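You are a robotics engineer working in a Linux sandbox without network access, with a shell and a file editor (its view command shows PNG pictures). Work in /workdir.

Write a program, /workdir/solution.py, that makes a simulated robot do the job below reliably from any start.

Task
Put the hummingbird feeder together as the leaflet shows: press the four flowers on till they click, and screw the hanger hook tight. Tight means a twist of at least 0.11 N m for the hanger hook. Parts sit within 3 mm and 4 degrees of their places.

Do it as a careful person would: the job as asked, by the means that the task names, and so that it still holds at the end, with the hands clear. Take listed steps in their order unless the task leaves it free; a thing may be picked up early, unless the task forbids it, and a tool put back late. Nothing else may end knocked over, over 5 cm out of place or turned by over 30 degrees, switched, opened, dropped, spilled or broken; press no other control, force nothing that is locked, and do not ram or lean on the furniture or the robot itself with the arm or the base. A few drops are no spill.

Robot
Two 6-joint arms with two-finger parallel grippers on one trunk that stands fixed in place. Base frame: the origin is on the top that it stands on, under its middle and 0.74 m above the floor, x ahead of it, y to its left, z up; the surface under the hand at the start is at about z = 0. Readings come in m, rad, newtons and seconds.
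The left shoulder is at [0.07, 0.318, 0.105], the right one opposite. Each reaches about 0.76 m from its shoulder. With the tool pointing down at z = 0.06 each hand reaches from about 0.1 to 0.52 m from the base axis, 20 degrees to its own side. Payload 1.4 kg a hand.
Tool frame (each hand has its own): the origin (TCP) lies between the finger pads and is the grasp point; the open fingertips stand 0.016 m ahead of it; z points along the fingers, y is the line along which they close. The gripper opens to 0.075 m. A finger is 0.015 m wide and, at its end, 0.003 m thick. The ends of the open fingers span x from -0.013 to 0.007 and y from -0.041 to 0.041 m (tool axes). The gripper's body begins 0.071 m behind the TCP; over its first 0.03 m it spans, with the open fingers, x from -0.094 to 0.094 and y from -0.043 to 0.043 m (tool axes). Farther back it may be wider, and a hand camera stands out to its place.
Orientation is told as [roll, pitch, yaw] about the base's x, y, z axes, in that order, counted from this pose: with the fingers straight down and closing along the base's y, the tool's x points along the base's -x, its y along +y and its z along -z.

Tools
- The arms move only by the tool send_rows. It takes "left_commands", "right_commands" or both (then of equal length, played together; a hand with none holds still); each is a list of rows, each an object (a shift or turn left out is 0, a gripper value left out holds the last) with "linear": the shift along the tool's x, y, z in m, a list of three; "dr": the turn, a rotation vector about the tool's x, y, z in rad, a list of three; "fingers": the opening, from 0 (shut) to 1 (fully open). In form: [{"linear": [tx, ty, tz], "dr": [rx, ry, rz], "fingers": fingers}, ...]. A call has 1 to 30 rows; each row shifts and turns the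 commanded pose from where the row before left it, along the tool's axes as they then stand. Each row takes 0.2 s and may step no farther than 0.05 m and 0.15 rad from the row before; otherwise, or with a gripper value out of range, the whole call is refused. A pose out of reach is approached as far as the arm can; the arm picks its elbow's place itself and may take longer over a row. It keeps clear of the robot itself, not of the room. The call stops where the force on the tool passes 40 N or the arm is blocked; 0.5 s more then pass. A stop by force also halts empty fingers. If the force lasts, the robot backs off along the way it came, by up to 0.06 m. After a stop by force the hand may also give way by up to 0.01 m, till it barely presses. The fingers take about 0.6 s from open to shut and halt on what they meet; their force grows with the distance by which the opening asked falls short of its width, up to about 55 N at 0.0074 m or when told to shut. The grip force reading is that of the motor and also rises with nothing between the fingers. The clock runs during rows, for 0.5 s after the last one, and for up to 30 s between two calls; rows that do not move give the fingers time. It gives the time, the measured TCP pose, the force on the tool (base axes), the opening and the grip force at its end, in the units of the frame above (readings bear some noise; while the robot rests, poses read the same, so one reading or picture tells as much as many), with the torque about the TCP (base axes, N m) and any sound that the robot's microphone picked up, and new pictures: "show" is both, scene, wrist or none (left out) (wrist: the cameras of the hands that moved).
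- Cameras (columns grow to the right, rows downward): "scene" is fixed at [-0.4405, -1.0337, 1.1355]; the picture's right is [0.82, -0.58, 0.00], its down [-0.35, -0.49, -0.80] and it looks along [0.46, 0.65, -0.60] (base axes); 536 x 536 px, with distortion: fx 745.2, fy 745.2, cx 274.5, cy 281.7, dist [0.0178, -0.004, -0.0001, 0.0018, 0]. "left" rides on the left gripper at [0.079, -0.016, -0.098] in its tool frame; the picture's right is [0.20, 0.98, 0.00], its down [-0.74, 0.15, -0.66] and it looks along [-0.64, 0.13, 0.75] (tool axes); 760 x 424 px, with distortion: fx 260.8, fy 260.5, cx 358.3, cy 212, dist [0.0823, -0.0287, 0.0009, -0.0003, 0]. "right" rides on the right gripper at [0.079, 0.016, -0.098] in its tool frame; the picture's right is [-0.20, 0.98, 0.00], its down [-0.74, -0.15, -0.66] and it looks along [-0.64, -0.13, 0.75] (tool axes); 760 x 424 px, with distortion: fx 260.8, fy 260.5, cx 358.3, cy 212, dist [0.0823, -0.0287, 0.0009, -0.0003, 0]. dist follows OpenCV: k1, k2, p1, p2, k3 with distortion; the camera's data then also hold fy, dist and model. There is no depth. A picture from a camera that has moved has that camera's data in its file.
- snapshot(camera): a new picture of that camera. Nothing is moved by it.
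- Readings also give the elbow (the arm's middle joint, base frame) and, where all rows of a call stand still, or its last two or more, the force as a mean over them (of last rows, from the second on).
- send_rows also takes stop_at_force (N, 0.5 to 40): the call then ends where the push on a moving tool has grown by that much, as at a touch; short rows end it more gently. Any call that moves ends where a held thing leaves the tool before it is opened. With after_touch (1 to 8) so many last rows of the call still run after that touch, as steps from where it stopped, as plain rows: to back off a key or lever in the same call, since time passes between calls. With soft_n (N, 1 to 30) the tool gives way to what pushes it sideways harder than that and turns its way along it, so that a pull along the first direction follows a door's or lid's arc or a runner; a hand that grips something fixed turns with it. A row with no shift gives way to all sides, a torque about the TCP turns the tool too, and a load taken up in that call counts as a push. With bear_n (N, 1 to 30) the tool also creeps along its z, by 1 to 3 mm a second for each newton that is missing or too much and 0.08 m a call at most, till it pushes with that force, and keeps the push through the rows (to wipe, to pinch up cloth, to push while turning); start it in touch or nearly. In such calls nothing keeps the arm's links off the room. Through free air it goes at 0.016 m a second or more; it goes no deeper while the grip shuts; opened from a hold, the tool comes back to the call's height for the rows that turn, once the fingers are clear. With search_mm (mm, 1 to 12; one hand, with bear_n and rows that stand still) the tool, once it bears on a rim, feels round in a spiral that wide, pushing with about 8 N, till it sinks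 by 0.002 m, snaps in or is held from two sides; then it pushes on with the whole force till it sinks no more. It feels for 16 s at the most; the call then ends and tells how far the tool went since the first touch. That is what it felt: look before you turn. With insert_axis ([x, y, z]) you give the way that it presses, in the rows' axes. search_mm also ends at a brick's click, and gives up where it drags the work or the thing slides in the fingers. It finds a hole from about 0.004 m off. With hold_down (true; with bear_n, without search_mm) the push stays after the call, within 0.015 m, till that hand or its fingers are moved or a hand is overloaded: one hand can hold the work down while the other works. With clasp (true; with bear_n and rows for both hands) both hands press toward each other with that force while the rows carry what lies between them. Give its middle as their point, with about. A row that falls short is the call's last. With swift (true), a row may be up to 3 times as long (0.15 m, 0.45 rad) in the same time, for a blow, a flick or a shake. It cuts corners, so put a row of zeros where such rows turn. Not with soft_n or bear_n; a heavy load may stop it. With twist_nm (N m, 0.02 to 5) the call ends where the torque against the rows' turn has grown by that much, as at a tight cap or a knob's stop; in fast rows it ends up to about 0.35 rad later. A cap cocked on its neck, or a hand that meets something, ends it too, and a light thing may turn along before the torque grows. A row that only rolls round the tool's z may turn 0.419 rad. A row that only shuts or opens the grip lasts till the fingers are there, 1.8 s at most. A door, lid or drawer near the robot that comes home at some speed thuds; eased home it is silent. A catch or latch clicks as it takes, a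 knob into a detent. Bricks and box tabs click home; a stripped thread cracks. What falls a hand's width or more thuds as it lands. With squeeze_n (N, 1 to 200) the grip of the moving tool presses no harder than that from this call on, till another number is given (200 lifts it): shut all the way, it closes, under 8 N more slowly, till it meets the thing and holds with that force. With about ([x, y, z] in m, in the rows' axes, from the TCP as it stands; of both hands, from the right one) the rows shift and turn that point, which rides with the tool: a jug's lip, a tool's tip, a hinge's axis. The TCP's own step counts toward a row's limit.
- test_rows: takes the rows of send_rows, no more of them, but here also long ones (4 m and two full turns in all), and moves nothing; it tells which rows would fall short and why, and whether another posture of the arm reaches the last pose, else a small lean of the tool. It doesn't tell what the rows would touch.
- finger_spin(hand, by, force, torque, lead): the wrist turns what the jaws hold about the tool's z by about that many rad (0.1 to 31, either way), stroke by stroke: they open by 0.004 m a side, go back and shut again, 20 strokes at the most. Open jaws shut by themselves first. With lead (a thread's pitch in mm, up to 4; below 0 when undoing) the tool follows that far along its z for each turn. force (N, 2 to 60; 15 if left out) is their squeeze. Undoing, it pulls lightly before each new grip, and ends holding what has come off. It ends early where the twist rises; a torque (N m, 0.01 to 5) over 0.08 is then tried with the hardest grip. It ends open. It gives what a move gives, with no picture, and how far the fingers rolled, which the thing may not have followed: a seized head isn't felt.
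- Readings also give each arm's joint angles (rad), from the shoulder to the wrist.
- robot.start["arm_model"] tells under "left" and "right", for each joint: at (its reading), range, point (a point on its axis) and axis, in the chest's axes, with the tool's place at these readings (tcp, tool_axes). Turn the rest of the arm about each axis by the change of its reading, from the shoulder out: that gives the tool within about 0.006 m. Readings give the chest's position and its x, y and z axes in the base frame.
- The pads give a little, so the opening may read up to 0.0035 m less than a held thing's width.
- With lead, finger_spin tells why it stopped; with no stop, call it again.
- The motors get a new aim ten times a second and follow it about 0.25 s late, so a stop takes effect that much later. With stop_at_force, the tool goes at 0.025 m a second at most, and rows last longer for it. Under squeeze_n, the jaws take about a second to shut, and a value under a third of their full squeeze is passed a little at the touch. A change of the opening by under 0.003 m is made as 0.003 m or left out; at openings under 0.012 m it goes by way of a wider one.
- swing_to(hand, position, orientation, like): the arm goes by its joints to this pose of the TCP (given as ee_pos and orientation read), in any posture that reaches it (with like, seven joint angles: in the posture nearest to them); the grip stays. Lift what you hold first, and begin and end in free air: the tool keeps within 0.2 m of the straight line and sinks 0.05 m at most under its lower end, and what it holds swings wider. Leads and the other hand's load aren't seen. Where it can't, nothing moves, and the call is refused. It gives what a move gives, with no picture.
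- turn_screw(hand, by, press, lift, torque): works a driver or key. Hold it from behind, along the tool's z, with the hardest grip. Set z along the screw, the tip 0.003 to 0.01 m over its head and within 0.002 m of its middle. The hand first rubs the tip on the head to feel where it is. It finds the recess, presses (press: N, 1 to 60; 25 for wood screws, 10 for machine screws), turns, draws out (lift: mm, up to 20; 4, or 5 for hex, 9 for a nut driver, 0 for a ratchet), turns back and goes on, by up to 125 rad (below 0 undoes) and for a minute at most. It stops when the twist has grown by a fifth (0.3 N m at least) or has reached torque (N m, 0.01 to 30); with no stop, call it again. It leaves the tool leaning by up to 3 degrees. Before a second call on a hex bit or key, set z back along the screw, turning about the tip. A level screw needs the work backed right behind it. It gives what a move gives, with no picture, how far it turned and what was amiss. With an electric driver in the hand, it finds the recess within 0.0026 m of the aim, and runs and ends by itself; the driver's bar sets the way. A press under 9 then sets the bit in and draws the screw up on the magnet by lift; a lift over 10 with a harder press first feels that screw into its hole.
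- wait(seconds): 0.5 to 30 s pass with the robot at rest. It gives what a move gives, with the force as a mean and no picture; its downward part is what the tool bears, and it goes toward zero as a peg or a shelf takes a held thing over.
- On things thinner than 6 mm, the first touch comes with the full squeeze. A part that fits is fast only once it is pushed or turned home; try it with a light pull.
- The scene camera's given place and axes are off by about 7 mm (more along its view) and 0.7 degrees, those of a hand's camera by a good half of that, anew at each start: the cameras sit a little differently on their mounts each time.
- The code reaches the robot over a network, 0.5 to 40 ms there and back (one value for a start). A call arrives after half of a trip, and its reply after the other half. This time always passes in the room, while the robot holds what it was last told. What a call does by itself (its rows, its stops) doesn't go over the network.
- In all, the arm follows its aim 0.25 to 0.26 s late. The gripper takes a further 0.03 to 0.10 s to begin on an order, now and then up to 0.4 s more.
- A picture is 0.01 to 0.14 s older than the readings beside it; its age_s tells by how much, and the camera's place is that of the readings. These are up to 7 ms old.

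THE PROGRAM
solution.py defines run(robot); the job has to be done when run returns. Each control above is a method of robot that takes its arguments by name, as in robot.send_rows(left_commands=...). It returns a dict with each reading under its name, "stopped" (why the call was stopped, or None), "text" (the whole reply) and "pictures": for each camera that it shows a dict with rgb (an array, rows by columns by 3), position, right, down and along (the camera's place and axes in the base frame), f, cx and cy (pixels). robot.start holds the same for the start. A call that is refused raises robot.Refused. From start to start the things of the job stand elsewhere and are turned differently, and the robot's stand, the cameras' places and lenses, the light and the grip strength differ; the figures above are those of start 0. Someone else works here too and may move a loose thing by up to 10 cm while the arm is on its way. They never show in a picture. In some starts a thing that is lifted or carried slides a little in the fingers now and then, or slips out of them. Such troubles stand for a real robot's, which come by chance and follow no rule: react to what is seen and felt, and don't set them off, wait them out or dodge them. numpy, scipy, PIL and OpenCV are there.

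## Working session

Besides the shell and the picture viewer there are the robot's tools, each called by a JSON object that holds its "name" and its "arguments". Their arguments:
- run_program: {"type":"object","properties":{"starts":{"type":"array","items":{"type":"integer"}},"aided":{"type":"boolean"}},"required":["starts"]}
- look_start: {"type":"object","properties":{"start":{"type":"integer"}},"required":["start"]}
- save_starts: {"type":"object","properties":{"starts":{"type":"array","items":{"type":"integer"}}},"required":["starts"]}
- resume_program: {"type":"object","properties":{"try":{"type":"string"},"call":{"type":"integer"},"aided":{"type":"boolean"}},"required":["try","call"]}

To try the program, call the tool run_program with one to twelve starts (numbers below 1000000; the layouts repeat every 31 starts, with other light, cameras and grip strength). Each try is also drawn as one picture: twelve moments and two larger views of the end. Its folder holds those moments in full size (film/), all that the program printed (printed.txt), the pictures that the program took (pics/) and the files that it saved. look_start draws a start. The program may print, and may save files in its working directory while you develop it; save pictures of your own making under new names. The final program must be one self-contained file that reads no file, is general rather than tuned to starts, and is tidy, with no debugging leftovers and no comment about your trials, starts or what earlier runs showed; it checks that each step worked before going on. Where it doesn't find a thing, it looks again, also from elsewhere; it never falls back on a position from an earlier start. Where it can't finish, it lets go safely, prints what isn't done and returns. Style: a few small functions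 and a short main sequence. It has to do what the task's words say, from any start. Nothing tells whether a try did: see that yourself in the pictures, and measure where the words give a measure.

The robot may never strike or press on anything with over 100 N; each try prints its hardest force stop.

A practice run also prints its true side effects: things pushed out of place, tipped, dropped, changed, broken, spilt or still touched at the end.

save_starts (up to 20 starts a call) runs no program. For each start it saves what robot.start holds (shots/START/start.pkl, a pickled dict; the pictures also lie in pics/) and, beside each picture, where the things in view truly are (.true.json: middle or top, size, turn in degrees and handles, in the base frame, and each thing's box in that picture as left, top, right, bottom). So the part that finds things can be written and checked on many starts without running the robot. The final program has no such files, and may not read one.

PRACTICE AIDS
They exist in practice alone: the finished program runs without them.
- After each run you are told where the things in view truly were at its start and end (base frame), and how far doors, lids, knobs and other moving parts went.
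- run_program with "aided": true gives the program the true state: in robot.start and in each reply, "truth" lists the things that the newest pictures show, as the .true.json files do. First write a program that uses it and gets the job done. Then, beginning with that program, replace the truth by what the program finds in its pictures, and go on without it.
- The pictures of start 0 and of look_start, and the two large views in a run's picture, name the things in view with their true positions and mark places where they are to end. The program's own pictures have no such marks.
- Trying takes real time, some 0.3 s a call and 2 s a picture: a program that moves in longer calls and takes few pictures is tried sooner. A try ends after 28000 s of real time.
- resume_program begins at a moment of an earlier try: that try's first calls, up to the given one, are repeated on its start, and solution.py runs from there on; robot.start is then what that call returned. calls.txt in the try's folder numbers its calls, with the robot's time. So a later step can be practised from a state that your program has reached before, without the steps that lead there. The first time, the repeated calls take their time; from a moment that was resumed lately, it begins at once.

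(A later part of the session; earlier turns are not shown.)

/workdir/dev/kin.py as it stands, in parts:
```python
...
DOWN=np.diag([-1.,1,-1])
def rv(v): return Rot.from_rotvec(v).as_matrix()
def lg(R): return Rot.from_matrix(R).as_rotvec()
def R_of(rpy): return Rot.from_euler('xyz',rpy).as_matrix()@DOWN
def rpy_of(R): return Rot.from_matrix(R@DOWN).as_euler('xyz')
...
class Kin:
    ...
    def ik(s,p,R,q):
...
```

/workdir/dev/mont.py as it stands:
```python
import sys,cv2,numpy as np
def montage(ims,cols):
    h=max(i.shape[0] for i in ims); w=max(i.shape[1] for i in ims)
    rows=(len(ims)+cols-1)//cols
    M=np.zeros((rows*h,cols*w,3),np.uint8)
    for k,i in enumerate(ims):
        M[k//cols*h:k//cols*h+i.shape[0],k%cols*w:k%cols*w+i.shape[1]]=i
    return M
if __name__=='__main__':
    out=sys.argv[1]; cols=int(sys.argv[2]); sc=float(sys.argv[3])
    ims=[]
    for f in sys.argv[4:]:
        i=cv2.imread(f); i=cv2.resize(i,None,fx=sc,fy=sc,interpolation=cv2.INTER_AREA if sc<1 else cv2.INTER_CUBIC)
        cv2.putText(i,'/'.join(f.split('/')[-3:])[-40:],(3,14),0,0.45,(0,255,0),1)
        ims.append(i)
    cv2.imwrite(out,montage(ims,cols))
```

```bash
cd /workdir; cat > dev/lib.py <<'E'
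import numpy as np, pickle, cv2
from kin import *
np.set_printoptions(precision=4,suppress=True,linewidth=200)
LOG=[]
class H:
    def __init__(s,robot,hand):
        s.robot=robot;s.h=hand;s.k=Kin(robot.start,hand);s.take(robot.start);s.cp,s.cR=s.p,s.R
        s.base=np.array([.06,.3 if hand=='left' else -.3,0])
    def take(s,r,tag=''):
        s.r=r;h=s.h
        if h+'_ee_pos' in r:
            s.p=np.array(r[h+'_ee_pos']);s.R=R_of(r[h+'_orientation']);s.q=np.array(r[h+'_joint angles'])[J]
            s.f=np.array(r[h+'_contact_force']);s.w=r[h+'_grip_width']
        LOG.append(dict(tag=tag,hand=h,r=r,cmd=(getattr(s,'cp',None),getattr(s,'cR',None))))
        return r
    def show(s,tag=''):
        print(tag,s.h,'t',s.r['t'],'p',s.p,'dp',(s.p-s.cp)*1e3,'dR',np.degrees(lg(s.R@s.cR.T)),'f',s.f,'m',s.r[s.h+'_moment'],'w',s.w,'g',s.r[s.h+'_grasp_force'],'stop',s.r['stopped'])
    def swing(s,p,R):
        s.cp,s.cR=np.array(p,float),R
        s.take(s.robot.swing_to(hand=s.h,position=list(map(float,p)),orientation=rpy_of(R).tolist()),'swing')
    def rows(s,p,R,step=.03,turn=.12,fingers=None):
        p=np.array(p,float);w=lg(s.cR.T@R)
        n=int(max(1,np.ceil(np.linalg.norm(p-s.cp)/step),np.ceil(np.linalg.norm(w)/turn)))
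        rows=[]
        for i in range(n):
            Ri=s.cR@rv(w*i/n)
            rows.append(dict(linear=(Ri.T@(p-s.cp)/n).tolist(),dr=(w/n).tolist()))
            if fingers is not None: rows[-1]['fingers']=fingers
        s.cp,s.cR=p,R
        return rows
    def send(s,rows,**kw):
        for i in range(0,len(rows),30):
            r=s.take(s.robot.send_rows(**{s.h+'_commands':rows[i:i+30]},**kw),'rows')
            if r['stopped']: break
        return r
    def go(s,p,R=None,step=.03,turn=.12,fingers=None,**kw):
        return s.send(s.rows(p,s.cR if R is None else R,step,turn,fingers),**kw)
    def grip(s,f,**kw): return s.send([dict(fingers=f)],**kw)
    def snap(s,tag='',cam=None):
        r=s.robot.snapshot(camera=cam or s.h)
        LOG.append(dict(tag='snap '+tag,hand=s.h,r=r,last=s.r,cmd=(s.cp,s.cR)))
        return r['pictures'][cam or s.h]
    def az(s,p): return np.arctan2(p[1]-s.base[1],p[0]-s.base[0])
    def ok(s,p,R,m=.02):
        q,e=s.k.ik(np.array(p),R,[s.az(p)*s.k.ax[0][2],.4,1.4,1.3,1.57,0])
        return e<1e-4 and (q>s.k.rng[:,0]+m).all() and (q<s.k.rng[:,1]-m).all()
def pose(az,tilt,roll=0,side=0):
    "tool leaning outward by tilt deg in azimuth az, rolled about its own z"
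    return rv([0,0,az])@rv([0,-np.radians(tilt),0])@rv([np.radians(side),0,0])@DOWN@rv([0,0,np.radians(roll)])
def dump(): pickle.dump(LOG,open('log.pkl','wb'))
def truth(r,name): return [t for t in (r['truth'] if isinstance(r['truth'],list) else r['truth']['things']) if t['name']==name]
E
cat > solution.py <<'E'
import sys; sys.path.insert(0,'/workdir/dev')
from lib import *
def run(robot):
    print(robot.start.keys(), type(robot.start['truth']))
    print(str(robot.start['truth'])[:300])
    L=H(robot,'left');Rr=H(robot,'right')
    L.swing([.33,.3,.16],pose(0,10)); L.show('swing'); print(L.r['text'])
    L.send([{}]);L.show('zero')
    r=robot.snapshot(camera='left');print(r.keys(),r['text'])
    def views(A,c,zs):
        c=np.array(c,float)
        for dz,tilt,roll,back in zs:
            az=A.az(c); R=pose(az,tilt,roll)
            p=np.r_[c[:2],dz]+back*np.array([np.cos(az),np.sin(az),0])
            if not A.ok(p,R): print('no',p,tilt,roll); continue
            A.go([*A.cp[:2],max(A.cp[2],p[2])]);A.go([*p[:2],A.cp[2]],R);A.go(p);A.show('view');A.snap()
        A.go([*A.cp[:2],.14],pose(A.az(A.cp),15))
    views(L,[.371,.234],[(.08,0,0,0),(.04,0,0,0),(.05,20,0,-.08)])
    views(L,[.395,.415],[(.04,0,0,0),(.03,30,0,-.03)])
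    views(L,[.222,.371],[(.05,0,0,0),(.04,0,70,0),(.04,0,-70,0)])
    views(L,[.209,.234],[(.05,0,0,0),(.04,20,0,-.02)])
    L.go([.22,.1,.15],pose(L.az([.22,.1]),15))
    views(L,[.197,-.005],[(.13,0,0,0),(.11,0,0,-.03),(.08,20,0,-.06),(.05,40,0,-.1)])
    L.go([.3,.3,.15],pose(0,15))
    views(Rr,[.465,-.269],[(.06,0,0,0),(.04,20,0,-.03),(.03,45,0,-.1)])
    views(Rr,[.276,-.308],[(.03,0,0,0),(.025,30,0,-.02)])
    dump()
E
```

```text
(no output)
```

{"name": "run_program", "arguments": {"starts": [1], "aided": true}}

```text
start 1: the program ran to its end; ended at 78 s after 88 calls; force stops 0; side effects: none; picture: runs/004_start1/film.png
truly, at the start (base frame, m): nectar dish middle [0.197, -0.005, 0.048], turned -108.0 degrees; perch ring middle [0.371, 0.234, 0.006], turned -89.0 degrees; feeder cover middle [0.465, -0.269, 0.015], turned 109.0 degrees; ant moat middle [0.209, 0.234, 0.013], turned -78.0 degrees; feeder flower middle [0.224, -0.136, 0.008], turned 11.0 degrees; feeder flower middle [0.276, -0.308, 0.008], turned 105.0 degrees; feeder flower middle [0.33, -0.02, 0.008], turned 179.0 degrees; feeder flower middle [0.446, -0.069, 0.008], turned 11.0 degrees; hanger hook middle [0.222, 0.371, 0.011], turned -17.0 degrees; hook block middle [0.395, 0.415, 0.01], turned -90.0 degrees; feeder leaflet middle [0.594, 0.099, 0.133], turned -88.0 degrees; yellow plant label middle [0.441, 0.6, 0.03], turned -90.0 degrees; purple pot middle [0.352, 0.612, 0.037], turned -90.0 degrees; blue pot middle [0.265, 0.612, 0.037], turned -90.0 degrees; pink plant label middle [0.439, 0.64, 0.03], turned -90.0 degrees; label stand middle [0.44, 0.66, 0.011], turned -90.0 degrees
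truly, at the end (base frame, m): nectar dish middle [0.197, -0.005, 0.048], turned -108.0 degrees; perch ring middle [0.371, 0.234, 0.006], turned -89.0 degrees; feeder cover middle [0.471, -0.366, 0.015], turned 109.0 degrees; ant moat middle [0.209, 0.234, 0.013], turned -78.0 degrees; feeder flower middle [0.224, -0.136, 0.008], turned 11.0 degrees; feeder flower middle [0.276, -0.308, 0.008], turned 105.0 degrees; feeder flower middle [0.33, -0.02, 0.008], turned 179.0 degrees; feeder flower middle [0.446, -0.069, 0.008], turned 11.0 degrees; hanger hook middle [0.214, 0.374, 0.012], turned -9.0 degrees; hook block middle [0.395, 0.415, 0.01], turned -90.0 degrees; blue pot middle [0.265, 0.612, 0.037], turned -90.0 degrees; purple pot middle [0.352, 0.612, 0.037], turned -90.0 degrees; label stand middle [0.44, 0.66, 0.011], turned -90.0 degrees; pink pot middle [0.265, 0.7, 0.037], turned -90.0 degrees; yellow pot middle [0.352, 0.7, 0.037], turned -90.0 degrees; purple plant label middle [0.439, 0.68, 0.03], turned -90.0 degrees
 -0.9551] f [0.1 0.5 2.5] m [-0.05, 0.09, -0.06] w 0.075 g 0.1 stop None
view left t 18.7 p [0.3654 0.4033 0.0289] dp [-1.2253 -1.9594 -1.1   ] dR [-0.4322  0.9792 -1.012 ] f [4.7 0.8 0.8] m [-0.05, 0.07, -0.1] w 0.075 g 0.0 stop None
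view left t 23.8 p [0.2175 0.3681 0.057 ] dp [-4.5 -2.9  7. ] dR [-0.5142  0.4636 -0.2882] f [ 0.6 -1.1  2.4] m [-0.06, 0.06, -0.01] w 0.075 g 0.1 stop None
view left t 28.1 p [0.2197 0.3703 0.0421] dp [-2.3 -0.7  2.1] dR [-0.4778  0.7348  1.3576] f [2.5 2.1 1.7] m [-0.07, 0.07, 0.08] w 0.075 g 0.0 stop None
view left t 34.4 p [0.2258 0.3712 0.0398] dp [ 3.8  0.2 -0.2] dR [-0.1023 -0.2349 -1.2482] f [5.2 2.3 1.3] m [-0.01, -0.02, -0.07] w 0.075 g 0.1 stop None
view left t 41.4 p [0.205  0.2369 0.0546] dp [-4.   2.9  4.6] dR [0.3737 0.7121 0.5713] f [-1.1 -1.4  2.1] m [0.03, 0.1, 0.1] w 0.075 g 0.0 stop None
view left t 43.6 p [0.206  0.2369 0.0502] dp [15.2863 -5.2    10.2   ] dR [ 7.662  17.0396  0.4282] f [ 3. -3.  2.] m [0.06, 0.07, 0.11] w 0.075 g 0.1 stop None
view left t 49.1 p [0.2479 0.0405 0.1108] dp [ 50.9  45.5 -19.2] dR [ 1.8348 10.6489  9.1578] f [ 1.7 -0.1  2.6] m [0.09, 0.0, 0.02] w 0.075 g 0.1 stop None
view left t 51.4 p [0.2274 0.0651 0.0868] dp [ 42.6923  42.734  -23.2   ] dR [ 3.5015 11.9232  9.1572] f [ 5.2 -4.8  1.1] m [0.14, 0.02, 0.04] w 0.075 g 0.1 stop None
view left t 54.1 p [0.2086 0.0887 0.0628] dp [ 36.1846  38.9679 -17.2   ] dR [ 2.9337 11.0609  8.4911] f [ 4.9 -3.1  1.5] m [0.12, -0.02, -0.01] w 0.075 g 0.1 stop None
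view left t 56.8 p [0.1787 0.1241 0.0419] dp [22.6743 37.8799 -8.1   ] dR [ 2.257  11.4394  8.2398] f [1.5 2.2 3.2] m [0.12, 0.02, -0.07] w 0.075 g 0.1 stop None
view right t 63.8 p [ 0.4442 -0.2742  0.066 ] dp [-20.8  -5.2   6. ] dR [ 0.8813  0.6262 -1.9752] f [ 1.3 -0.3  2.3] m [0.05, 0.13, -0.04] w 0.075 g 0.1 stop None
view right t 66.4 p [ 0.4135 -0.2759  0.0421] dp [-21.5875  -4.6104   2.1   ] dR [ 1.0552  1.3864 -1.572 ] f [ 3.  -1.1  1.6] m [0.1, 0.07, 0.03] w 0.075 g 0.1 stop None
view right t 69.3 p [ 0.3472 -0.2804  0.0339] dp [-18.0917  -3.768    3.9   ] dR [ 0.955   0.3664 -1.0009] f [ 0.5 -1.5  3.5] m [0.07, 0.13, 0.03] w 0.075 g 0.0 stop None
view right t 74.3 p [ 0.2536 -0.309   0.0364] dp [-22.4  -1.    6.4] dR [-0.0692  0.9783 -1.0865] f [-0.1  1.4  3.1] m [-0.04, 0.1, 0.03] w 0.075 g 0.1 stop None
view right t 77.0 p [ 0.2494 -0.3087  0.0312] dp [-6.6137 -1.4402  6.2   ] dR [ 1.0283 17.4808 -0.9956] f [ 4.  -0.3  2.3] m [-0.02, 0.1, 0.01] w 0.075 g 0.0 stop None
```

```bash
cd /workdir; ls runs/004_start1 runs/004_start1/pics | head -60; head -40 runs/004_start1/printed.txt | cut -c1-330; cd runs/004_start1/pics; python3 /workdir/dev/mont.py /workdir/dev/a.png 2 1 $(ls *left.png | sed -n '3,12p')
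```

```text
runs/004_start1:
calls.txt
film
film.png
log.pkl
pics
printed.txt
solution.py

runs/004_start1/pics:
000_left.json
000_left.png
000_right.json
000_right.png
000_scene.json
000_scene.png
003_left.json
003_left.png
007_left.json
007_left.png
012_left.json
012_left.png
016_left.json
016_left.png
022_left.json
022_left.png
027_left.json
027_left.png
033_left.json
033_left.png
037_left.json
037_left.png
043_left.json
043_left.png
049_left.json
049_left.png
053_left.json
053_left.png
060_left.json
060_left.png
064_left.json
064_left.png
069_left.json
069_left.png
073_left.json
073_left.png
081_right.json
081_right.png
085_right.json
085_right.png
090_right.json
090_right.png
096_right.json
096_right.png
100_right.json
100_right.png
dict_keys(['stopped', 'text', 't', 'left_ee_pos', 'left_orientation', 'left_contact_force', 'left_moment', 'left_grip_width', 'left_grasp_force', 'left_joint angles', 'left_elbow', 'right_ee_pos', 'right_orientation', 'right_contact_force', 'right_moment', 'right_grip_width', 'right_grasp_force', 'right_joint angles', 'right_elb
[{'name': 'nectar dish', 'centre': [0.197, -0.005, 0.048], 'size': [0.145, 0.145, 0.096], 'yaw': -108.0, 'tilt': 0, 'foot_top_z': [0.0, 0.096]}, {'name': 'perch ring', 'centre': [0.371, 0.234, 0.006], 'size': [0.196, 0.196, 0.011], 'yaw': -89.0, 'tilt': 0, 'foot_top_z': [0.0, 0.011]}, {'name': 'feed
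swing left t 1.0 p [0.3256 0.2943 0.166 ] dp [-4.4 -5.7  6. ] dR [-0.9609  0.487   0.0641] f [ 1.7 -1.   2.7] m [-0.1, 0.15, 0.03] w 0.075 g 0.0 stop None
t: 1.0
left_ee_pos: [0.3256, 0.2943, 0.166]
left_orientation: [-0.017, -0.166, 0.004]
left_contact_force: [1.7, -1.0, 2.7]
left_moment: [-0.1, 0.15, 0.03]
left_grip_width: 0.075
left_grasp_force: 0.0
left_joint angles: [0.01, 0.002, 0.0, 1.644, 1.33, 1.557, 0.012]
left_elbow: [0.0811, 0.3, 0.3689]
right_ee_pos: [0.3992, -0.2929, 0.1228]
right_orientation: [0.017, 0.01, -0.007]
right_contact_force: [0.1, -0.6, -0.2]
right_moment: [0.01, 0.01, -0.02]
right_grip_width: 0.075
right_grasp_force: 0.1
right_joint angles: [0.009, 0.447, 0.0, 1.288, 1.417, 1.553, 0.017]
right_elbow: [0.194, -0.2991, 0.3431]
chest position: [0.0001, -0.0001, 0.1052]
chest axes: [[1.0, 0.0, 0.0], [0.0, 1.0, 0.0], [0.0, 0.0, 1.0]]
zero left t 1.8 p [0.3288 0.2949 0.1648] dp [-1.2 -5.1  4.8] dR [-1.015  -0.2002 -0.009 ] f [ 2.  -1.7  2.7] m [-0.08, 0.08, 0.04] w 0.075 g 0.0 stop None
dict_keys(['stopped', 'text', 'taken', 'truth', 'pictures']) taken
view left t 4.9 p [0.3649 0.2338 0.0855] dp [-6.1 -0.2  5.5] dR [-0.3672  0.777   0.8119] f [0.9 0.8 2.7] m [-0.04, 0.11, 0.09] w 0.075 g 0.0 stop None
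view left t 7.3 p [0.3692 0.2323 0.0493] dp [-1.8 -1.7  9.3] dR [-0.5628 -0.1766  0.6929] f [-0.2 -1.   2.5] m [-0.04, 0.1, 0.05] w 0.075 g 0.0 stop None
view left t 10.1 p [0.2929 0.2475 0.0519] dp [ 0.1572 -3.1076  1.9   ] dR [-0.3089  1.1789  0.5034] f [ 5.8 -0.4  2.3] m [-0.05, 0.1, 0.01] w 0.075 g 0.0 stop None
view left t 15.6 p [0.3938 0.4127 0.0488] dp [-1.2 -2.3  8.8] dR [-0.3443  0.1266 -0.9551] f [0.1 0.5 2.5] m [-0.05, 0.09, -0.06] w 0.075 g 0.1 stop None
view left t 18.7 p [0.3654 0.4033 0.0289] dp [-1.2253 -1.9594 -1.1   ] dR [-0.4322  0.9792 -1.012 ] f [4.7 0.8 0.8] m [-0.05, 0.07, -0.1] w 0.075 g 0.0 stop None
view left t 23.8 p [0.2175 0.3681 0.057 ] dp [-4.5 -2.9  7. ] dR [-0.5142  0.4636 -0.2882] f [ 0.6 -1.1  2.4] m [-0.06, 0.06, -0.01] w 0.075 g 0.1 stop None
view left t 28.1 p [0.2197 0.3703 0.0421] dp [-2.3 -0.7  2.1] dR [-0.4778  0.7348  1.3576] f [2.5 2.1 1.7] m [-0.07, 0.07, 0.08] w 0.075 g 0.0 stop None
view left t 34.4 p [0.2258 0.3712 0.0398] dp [ 3.8  0.2 -0.2] dR [-0.1023 -0.2349 -1.2482] f [5.2 2.3 1.3] m [-0.01, -0.02, -0.07] w 0.075 g 0.1 stop None
view left t 41.4 p [0.205  0.2369 0.0546] dp [-4.   2.9  4.6] dR [0.3737 0.7121 0.5713] f [-1.1 -1.4  2.1] m [0.03, 0.1, 0.1] w 0.075 g 0.0 stop None
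view left t 43.6 p [0.206  0.2369 0.0502] dp [15.2863 -5.2    10.2   ] dR [ 7.662  17.0396  0.4282] f [ 3. -3.  2.] m [0.06, 0.07, 0.11] w 0.075 g 0.1 stop None
view left t 49.1 p [0.2479 0.0405 0.1108] dp [ 50.9  45.5 -19.2] dR [ 1.8348 10.6489  9.1578] f [ 1.7 -0.1  2.6] m [0.09, 0.0, 0.02] w 0.075 g 0.1 stop None
view left t 51.4 p [0.2274 0.0651 0.0868] dp [ 42.6923  42.734  -23.2   ] dR [ 3.5015 11.9232  9.1572] f [ 5.2 -4.8  1.1] m [0.14, 0.02, 0.04] w 0.075 g 0.1 stop None
view left t 54.1 p [0.2086 0.0887 0.0628] dp [ 36.1846  38.9679 -17.2   ] dR [ 2.9337 11.0609  8.4911] f [ 4.9 -3.1  1.5] m [0.12, -0.02, -0.01] w 0.075 g 0.1 stop None
view left t 56.8 p [0.1787 0.1241 0.0419] dp [22.6743 37.8799 -8.1   ] dR [ 2.257  11.4394  8.2398] f [1.5 2.2 3.2] m [0.12, 0.02, -0.07] w 0.075 g 0.1 stop None
view right t 63.8 p [ 0.4442 -0.2742  0.066 ] dp [-20.8  -5.2   6. ] dR [ 0.8813  0.6262 -1.9752] f [ 1.3 -0.3  2.3] m [0.05, 0.13, -0.04] w 0.075 g 0.1 stop None
view right t 66.4 p [ 0.4135 -0.2759  0.0421] dp [-21.5875  -4.6104   2.1   ] dR [ 1.0552  1.3864 -1.572 ] f [ 3.  -1.1  1.6] m [0.1, 0.07, 0.03] w 0.075 g 0.1 stop None
```

View /workdir/dev/a.png

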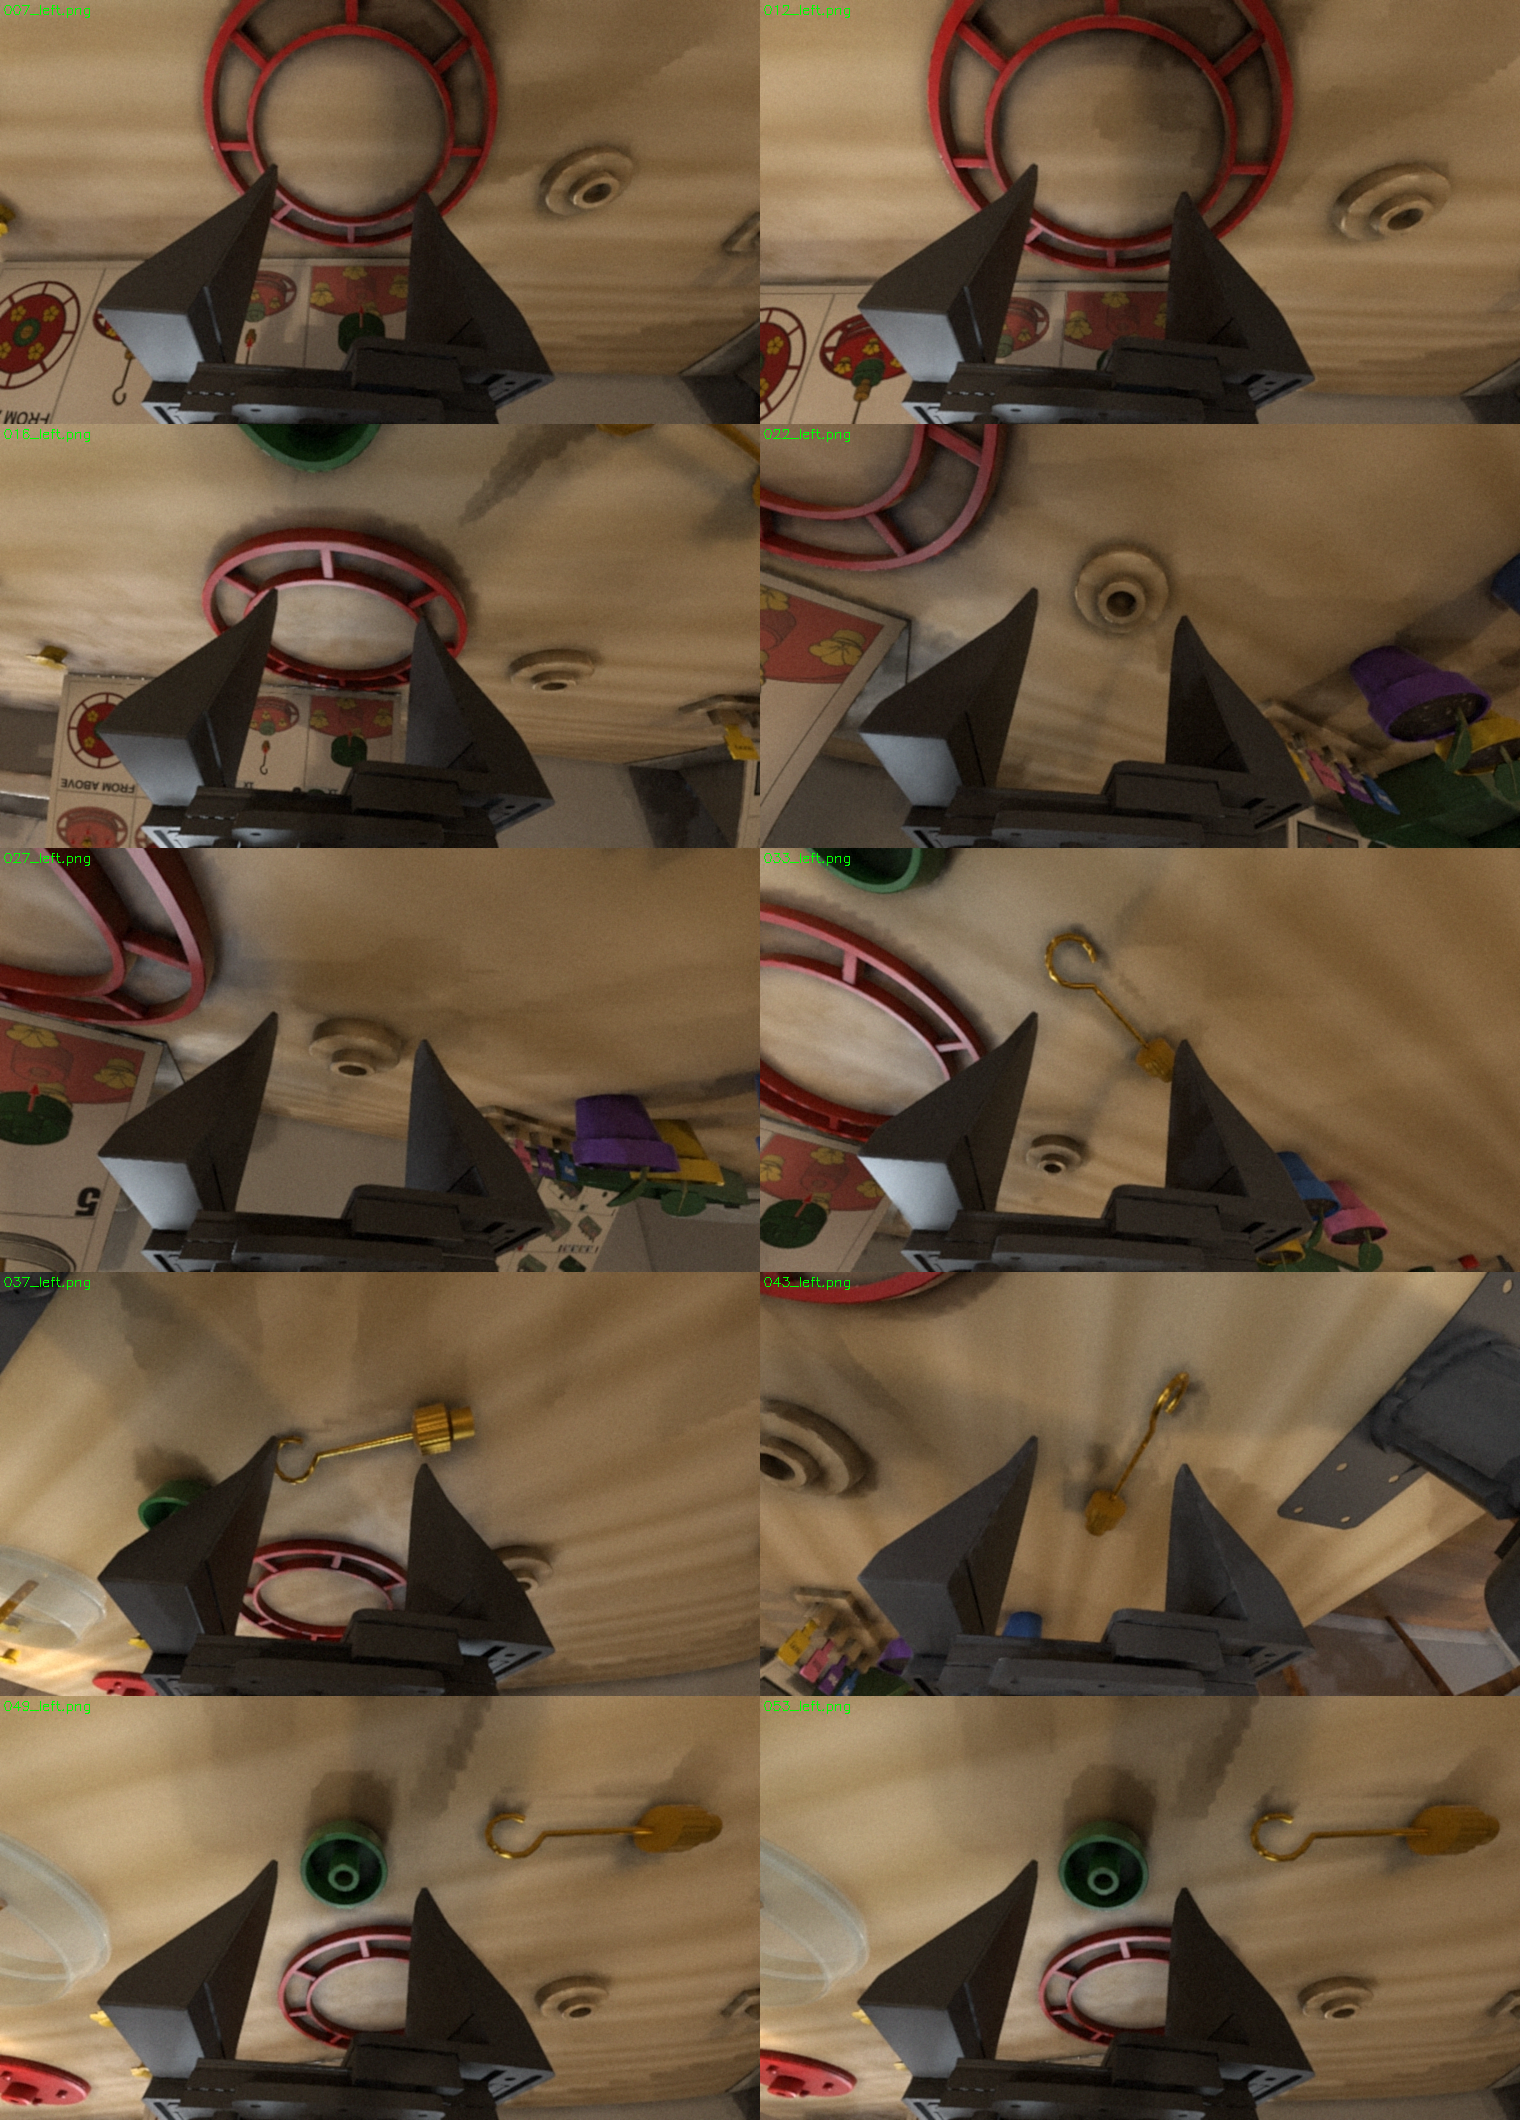

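```bash
cd /workdir; python3 - <<'E'
import pickle
L=pickle.load(open('runs/004_start1/log.pkl','rb'))
for i,e in enumerate(L):
    t=e['r']['text']
    ex=[l for l in t.split('\n') if not l.startswith(('left_','right_','chest','t:','taken'))]
    if ex: print(i,ex)
E
sed -n '44,50p' runs/004_start1/calls.txt | cut -c1-300
cd runs/004_start1/pics; python3 - <<'E'
import cv2,sys
sys.path.insert(0,'/workdir/dev')
from mont import montage
ims=[]
for f in ['060_left','064_left','069_left','073_left','081_right','085_right','090_right','096_right']:
    ims.append(cv2.imread(f+'.png')[:330])
cv2.imwrite('/workdir/dev/a.png',montage(ims,2))
E
```

```text
3 ["left joints allow a turn about the tool's z of: [2.094, -2.094]"]
4 ["left joints allow a turn about the tool's z of: [2.094, -2.094]"]
5 ["left joints allow a turn about the tool's z of: [2.094, -2.094]"]
6 ["left joints allow a turn about the tool's z of: [2.094, -2.094]"]
8 ["left joints allow a turn about the tool's z of: [2.094, -2.094]"]
9 ["left joints allow a turn about the tool's z of: [2.094, -2.094]"]
10 ["left joints allow a turn about the tool's z of: [2.094, -2.094]"]
12 ["left joints allow a turn about the tool's z of: [2.094, -2.094]"]
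13 ["left joints allow a turn about the tool's z of: [2.269, -2.094]"]
14 ["left joints allow a turn about the tool's z of: [2.269, -2.094]"]
16 ["left joints allow a turn about the tool's z of: [2.269, -2.094]"]
17 ["left joints allow a turn about the tool's z of: [2.269, -2.094]"]
18 ["left joints allow a turn about the tool's z of: [2.094, -2.094]"]
19 ["left joints allow a turn about the tool's z of: [2.094, -2.094]"]
21 ["left joints allow a turn about the tool's z of: [2.094, -2.094]"]
22 ["left joints allow a turn about the tool's z of: [2.094, -2.094]"]
23 ["left joints allow a turn about the tool's z of: [2.094, -2.094]"]
25 ["left joints allow a turn about the tool's z of: [2.094, -2.094]"]
26 ["left joints allow a turn about the tool's z of: [2.094, -2.094]"]
27 ["left joints allow a turn about the tool's z of: [2.269, -2.269]"]
28 ["left joints allow a turn about the tool's z of: [2.269, -2.269]"]
30 ["left joints allow a turn about the tool's z of: [2.269, -2.269]"]
31 ["left joints allow a turn about the tool's z of: [1.047, -3.491]"]
32 ["left joints allow a turn about the tool's z of: [1.047, -3.491]"]
34 ["left joints allow a turn about the tool's z of: [1.047, -3.491]"]
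35 ["left joints allow a turn about the tool's z of: [3.491, -1.047]"]
36 ["left joints allow a turn about the tool's z of: [3.491, -1.047]"]
38 ["left joints allow a turn about the tool's z of: [2.269, -2.269]"]
39 ["left joints allow a turn about the tool's z of: [2.269, -2.269]"]
40 ["left joints allow a turn about the tool's z of: [2.269, -2.269]"]
41 ["left joints allow a turn about the tool's z of: [2.094, -2.094]"]
43 ["left joints allow a turn about the tool's z of: [2.094, -2.094]"]
44 ["left hand out of reach, approached as far as the arm can: row 1 (row 1: the arm would meet the robot's body; short by 0.005 m and 0.07 rad)", "left joints allow a turn about the tool's z of: [0.0, -2.094]"]
45 ["left hand out of reach, approached as far as the arm can: row 1 (row 1: the arm would meet the robot's body; short by 0.01 m and 0.0 rad)", "left joints allow a turn about the tool's z of: [0.0, -2.094]"]
47 ["left joints allow a turn about the tool's z of: [2.094, -2.269]"]
48 ["left joints allow a turn about the tool's z of: [1.92, -2.269]"]
49 ["left joints allow a turn about the tool's z of: [1.92, -2.269]"]
50 ['left hand out of reach, approached as far as the arm can: row 2 (row 2: joint 4 at its end (1 is at the shoulder); short by 0.005 m and 0.017 rad)', "left joints allow a turn about the tool's z of: [1.92, -2.269]"]
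51 ["left joints allow a turn about the tool's z of: [1.92, -2.269]"]
53 ["left joints allow a turn about the tool's z of: [1.92, -2.269]"]
54 ["left joints allow a turn about the tool's z of: [1.92, -2.269]"]
55 ["left joints allow a turn about the tool's z of: [1.92, -2.269]"]
57 ["left joints allow a turn about the tool's z of: [1.92, -2.269]"]
58 ["left joints allow a turn about the tool's z of: [2.094, -2.269]"]
59 ["left joints allow a turn about the tool's z of: [2.094, -2.269]"]
61 ["left joints allow a turn about the tool's z of: [2.094, -2.269]"]
62 ["left joints allow a turn about the tool's z of: [2.094, -2.269]"]
63 ["left joints allow a turn about the tool's z of: [1.92, -2.269]"]
65 ["left joints allow a turn about the tool's z of: [1.92, -2.269]"]
66 ["left joints allow a turn about the tool's z of: [2.094, -2.094]"]
67 ["right joints allow a turn about the tool's z of: [2.094, -2.094]"]
68 ['right hand out of reach, approached as far as the arm can: row 3 (row 3: joint 4 at its end (1 is at the shoulder); short by 0.018 m and 0.017 rad)', "right joints allow a turn about the tool's z of: [2.094, -2.094]"]
69 ["right joints allow a turn about the tool's z of: [2.094, -2.094]"]
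71 ["right joints allow a turn about the tool's z of: [2.094, -2.094]"]
72 ["right joints allow a turn about the tool's z of: [2.094, -2.094]"]
73 ["right joints allow a turn about the tool's z of: [2.094, -2.094]"]
75 ["right joints allow a turn about the tool's z of: [2.094, -2.094]"]
76 ["right joints allow a turn about the tool's z of: [2.094, -2.094]"]
77 ["right joints allow a turn about the tool's z of: [2.094, -2.094]"]
79 ["right joints allow a turn about the tool's z of: [2.094, -2.094]"]
80 ["right joints allow a turn about the tool's z of: [2.094, -2.094]"]
81 ["right joints allow a turn about the tool's z of: [2.094, -2.269]"]
82 ["right joints allow a turn about the tool's z of: [2.094, -2.269]"]
84 ["right joints allow a turn about the tool's z of: [2.094, -2.269]"]
85 ["right hand out of reach, approached as far as the arm can: row 3 (row 3: the arm would meet the robot's body; short by 0.004 m and 0.087 rad)", "right joints allow a turn about the tool's z of: [2.269, 0.0]"]
86 ["right hand out of reach, approached as far as the arm can: row 1 (row 1: the arm would meet the robot's body; short by 0.005 m and 0.0 rad)", "right joints allow a turn about the tool's z of: [2.269, 0.0]"]
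88 ["right joints allow a turn about the tool's z of: [2.094, -2.094]"]
44 42.9 s send_rows
45 43.6 s send_rows
46 43.7 s snapshot
47 45.0 s send_rows
48 46.6 s send_rows
49 47.3 s send_rows
50 48.4 s send_rows
```

View /workdir/dev/a.png

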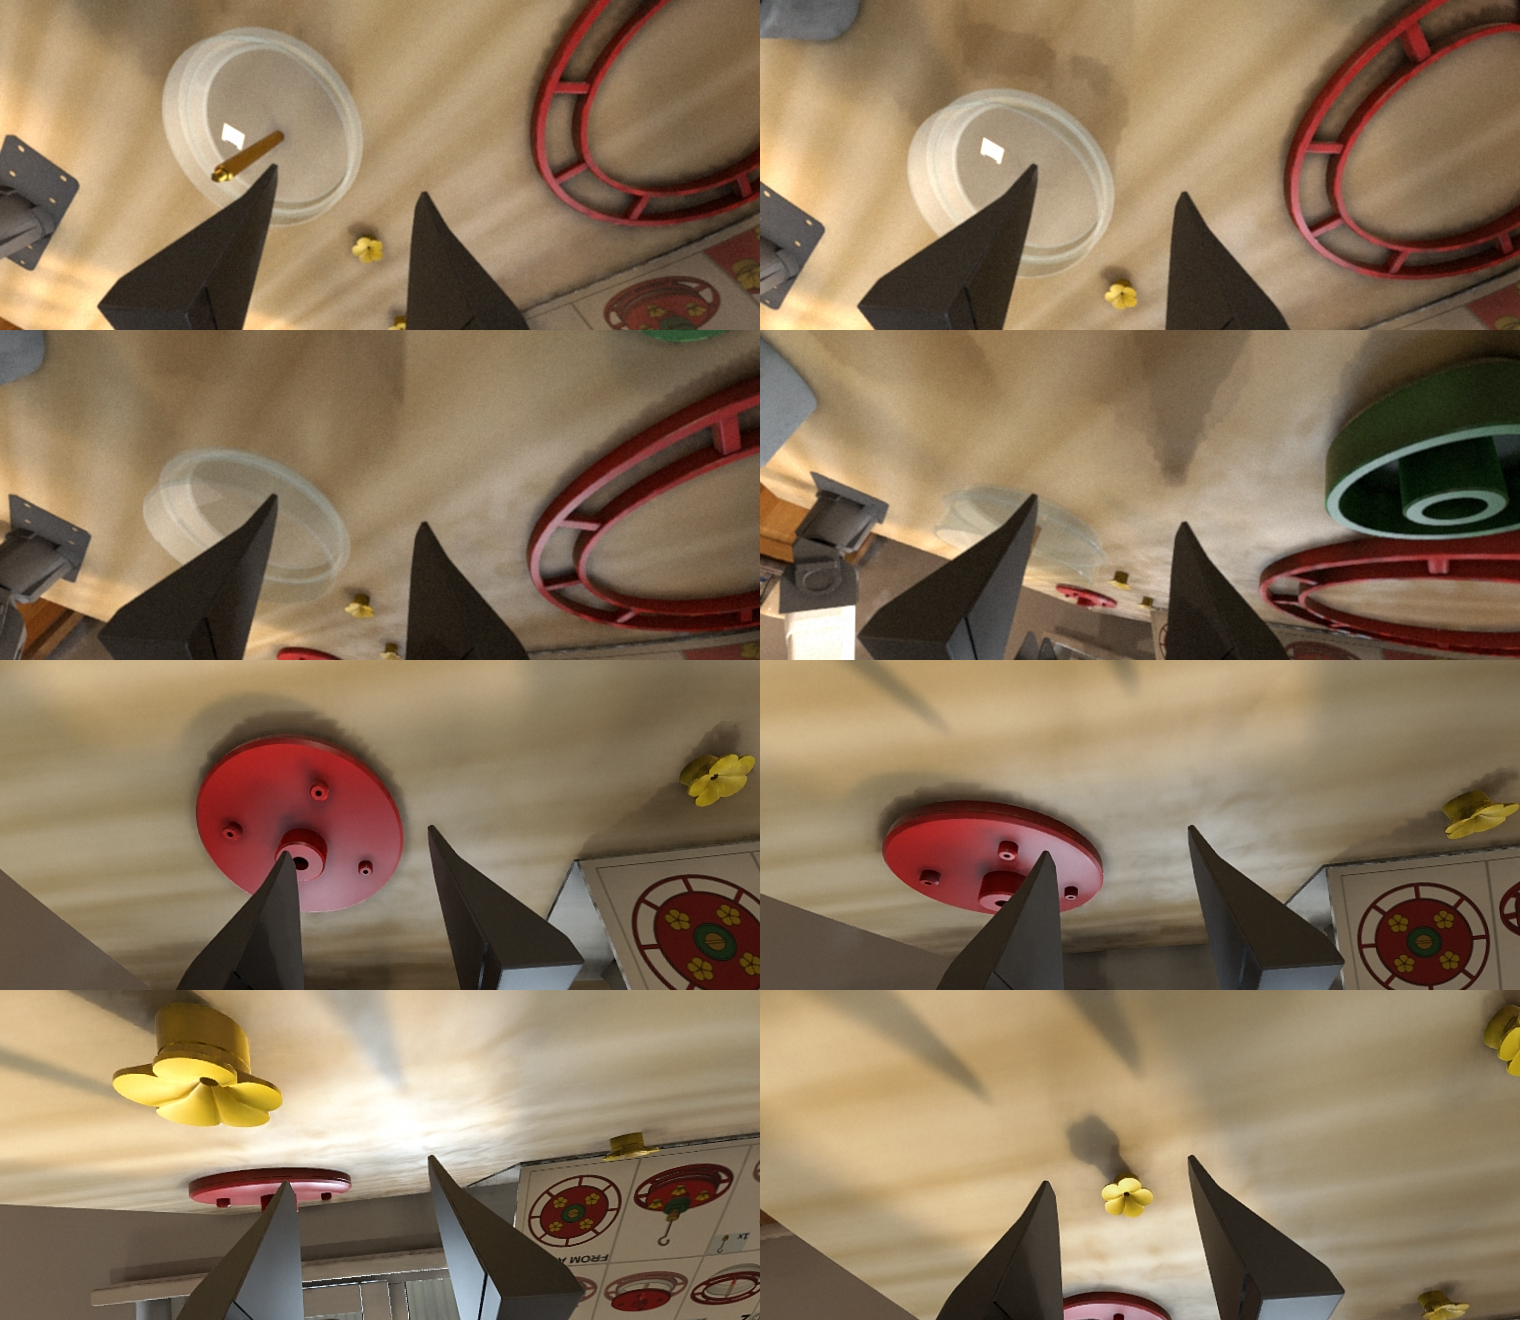

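```bash
cd /workdir; python3 - <<'E'
import cv2,sys
sys.path.insert(0,'/workdir/dev')
from mont import montage
p='runs/004_start1/pics/'
a=cv2.imread(p+'073_left.png')[190:330,480:760]
b=cv2.imread(p+'016_left.png')[90:230,195:475]
c=cv2.imread(p+'060_left.png')[20:230,130:410]
d=cv2.imread(p+'037_left.png')[110:250,250:530]
cv2.imwrite('dev/a.png',montage([cv2.resize(x,None,fx=2.7,fy=2.7,interpolation=cv2.INTER_CUBIC) for x in (a,b,c,d)],2))
E
```

```text
(no output)
```

View /workdir/dev/a.png

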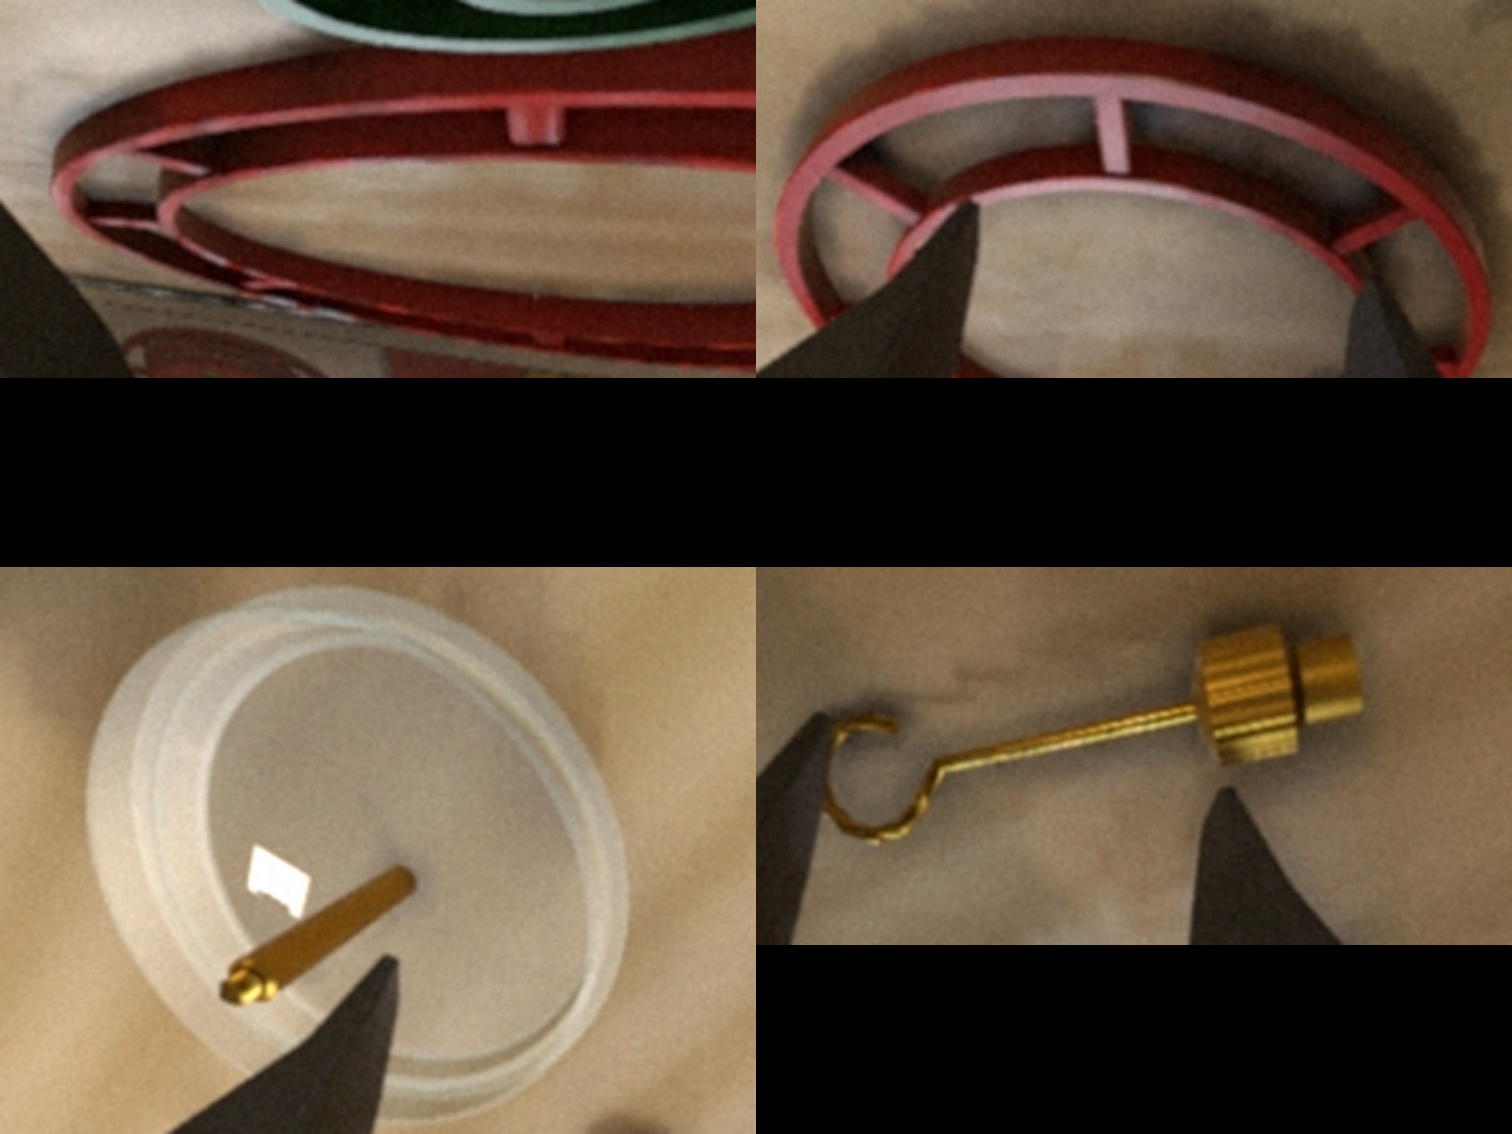

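```bash
cd /workdir; cat >> dev/lib.py <<'E'
def jrows(s,q1,step=.035,turn=.13):
    q0,_=s.k.ik(s.cp,s.cR,s.q)
    n=1
    while True:
        P=[s.k.fk(q0+(q1-q0)*i/n) for i in range(n+1)]; P[0]=(s.cp,s.cR)
        rows=[dict(linear=(a[1].T@(b[0]-a[0])).tolist(),dr=lg(a[1].T@b[1]).tolist()) for a,b in zip(P,P[1:])]
        if all(np.linalg.norm(r['linear'])<step and np.linalg.norm(r['dr'])<turn for r in rows): break
        n+=1
    return rows,P
def jgo(s,q1,extra=0,**kw):
    rows,P=jrows(s,q1); s.cp,s.cR=P[-1]; s.cq=q1
    return s.send(rows+[{}]*extra,**kw)
CAM={'left':(np.array([.079,-.016,-.098]),np.array([[.2,.98,0],[-.74,.15,-.66],[-.64,.13,.75]]).T),'right':(np.array([.079,.016,-.098]),np.array([[-.2,.98,0],[-.74,-.15,-.66],[-.64,-.13,.75]]).T)}
E
cat > solution.py <<'E'
import sys; sys.path.insert(0,'/workdir/dev')
from lib import *
def run(robot):
    rng=np.random.default_rng(1)
    ring=np.array(truth(robot.start,'perch ring')[0]['centre'])
    dish=np.array(truth(robot.start,'nectar dish')[0]['centre'])
    for h in ('left','right'):
        A=H(robot,h)
        home=A.base+[.3,0,.17];A.swing(home,pose(0,15));qh,_=A.k.ik(A.cp,A.cR,A.q)
        n=0
        for it in range(20000):
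            az=A.az(ring)+rng.uniform(-.7,.7);r=rng.uniform(.18,.52)
            p=A.base+[r*np.cos(az),r*np.sin(az),rng.uniform(.06,.22)]
            R=pose(az,rng.uniform(-10,40),rng.uniform(-100,100),rng.uniform(-25,25))
            if not A.ok(p,R,.04) or p[0]>.43: continue
            c=p+R@CAM[h][0];v=(R@CAM[h][1]).T@(ring-c)
            if v[2]<.13 or v[2]>.3 or abs(v[0]/v[2])>.7 or not -.5<v[1]/v[2]<-.05: continue
            q,_=A.k.ik(p,R,A.q)
            rows,P=jrows(A,q)
            if len(rows)>22: continue
            if any(min(x[0][2],(x[0]+x[1]@CAM[h][0])[2]-.02)<(.14 if np.linalg.norm((x[0]-dish)[:2])<.16 else .055) or x[0][0]>.44 for x in P): continue
            t=robot.test_rows(**{h+'_commands':rows})
            if it<3000 and n==0: print(t)
            if 'short' in t['text'] and 'no row' not in t['text'].lower(): 
                print(t['text'][:150]); continue
            jgo(A,q,2);A.snap();print(h,n,q,(A.q-q)*1e3,A.f)
            n+=1
            if n>=22: break
        A.go([*A.cp[:2],max(A.cp[2],.14)],pose(A.az(A.cp),25))
        A.swing(home,pose(0,15))
        # friction
        q=qh.copy();jgo(A,q,3)
        for j in range(6):
            out=[]
            for d in [.03,.003,.003,-.006,-.006,-.006,-.006,-.006,-.006,-.006,-.006,.012]:
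                q=q.copy();q[j]+=d;jgo(A,q,1);qm,_=A.k.ik(A.p,A.R,A.q);out.append((q[j]-qh[j],qm[j]-qh[j],qm[j]-q[j]))
            print(h,j,'\n',np.round(np.array(out).T*1e3,1))
    dump()
E
```

```text
(no output)
```

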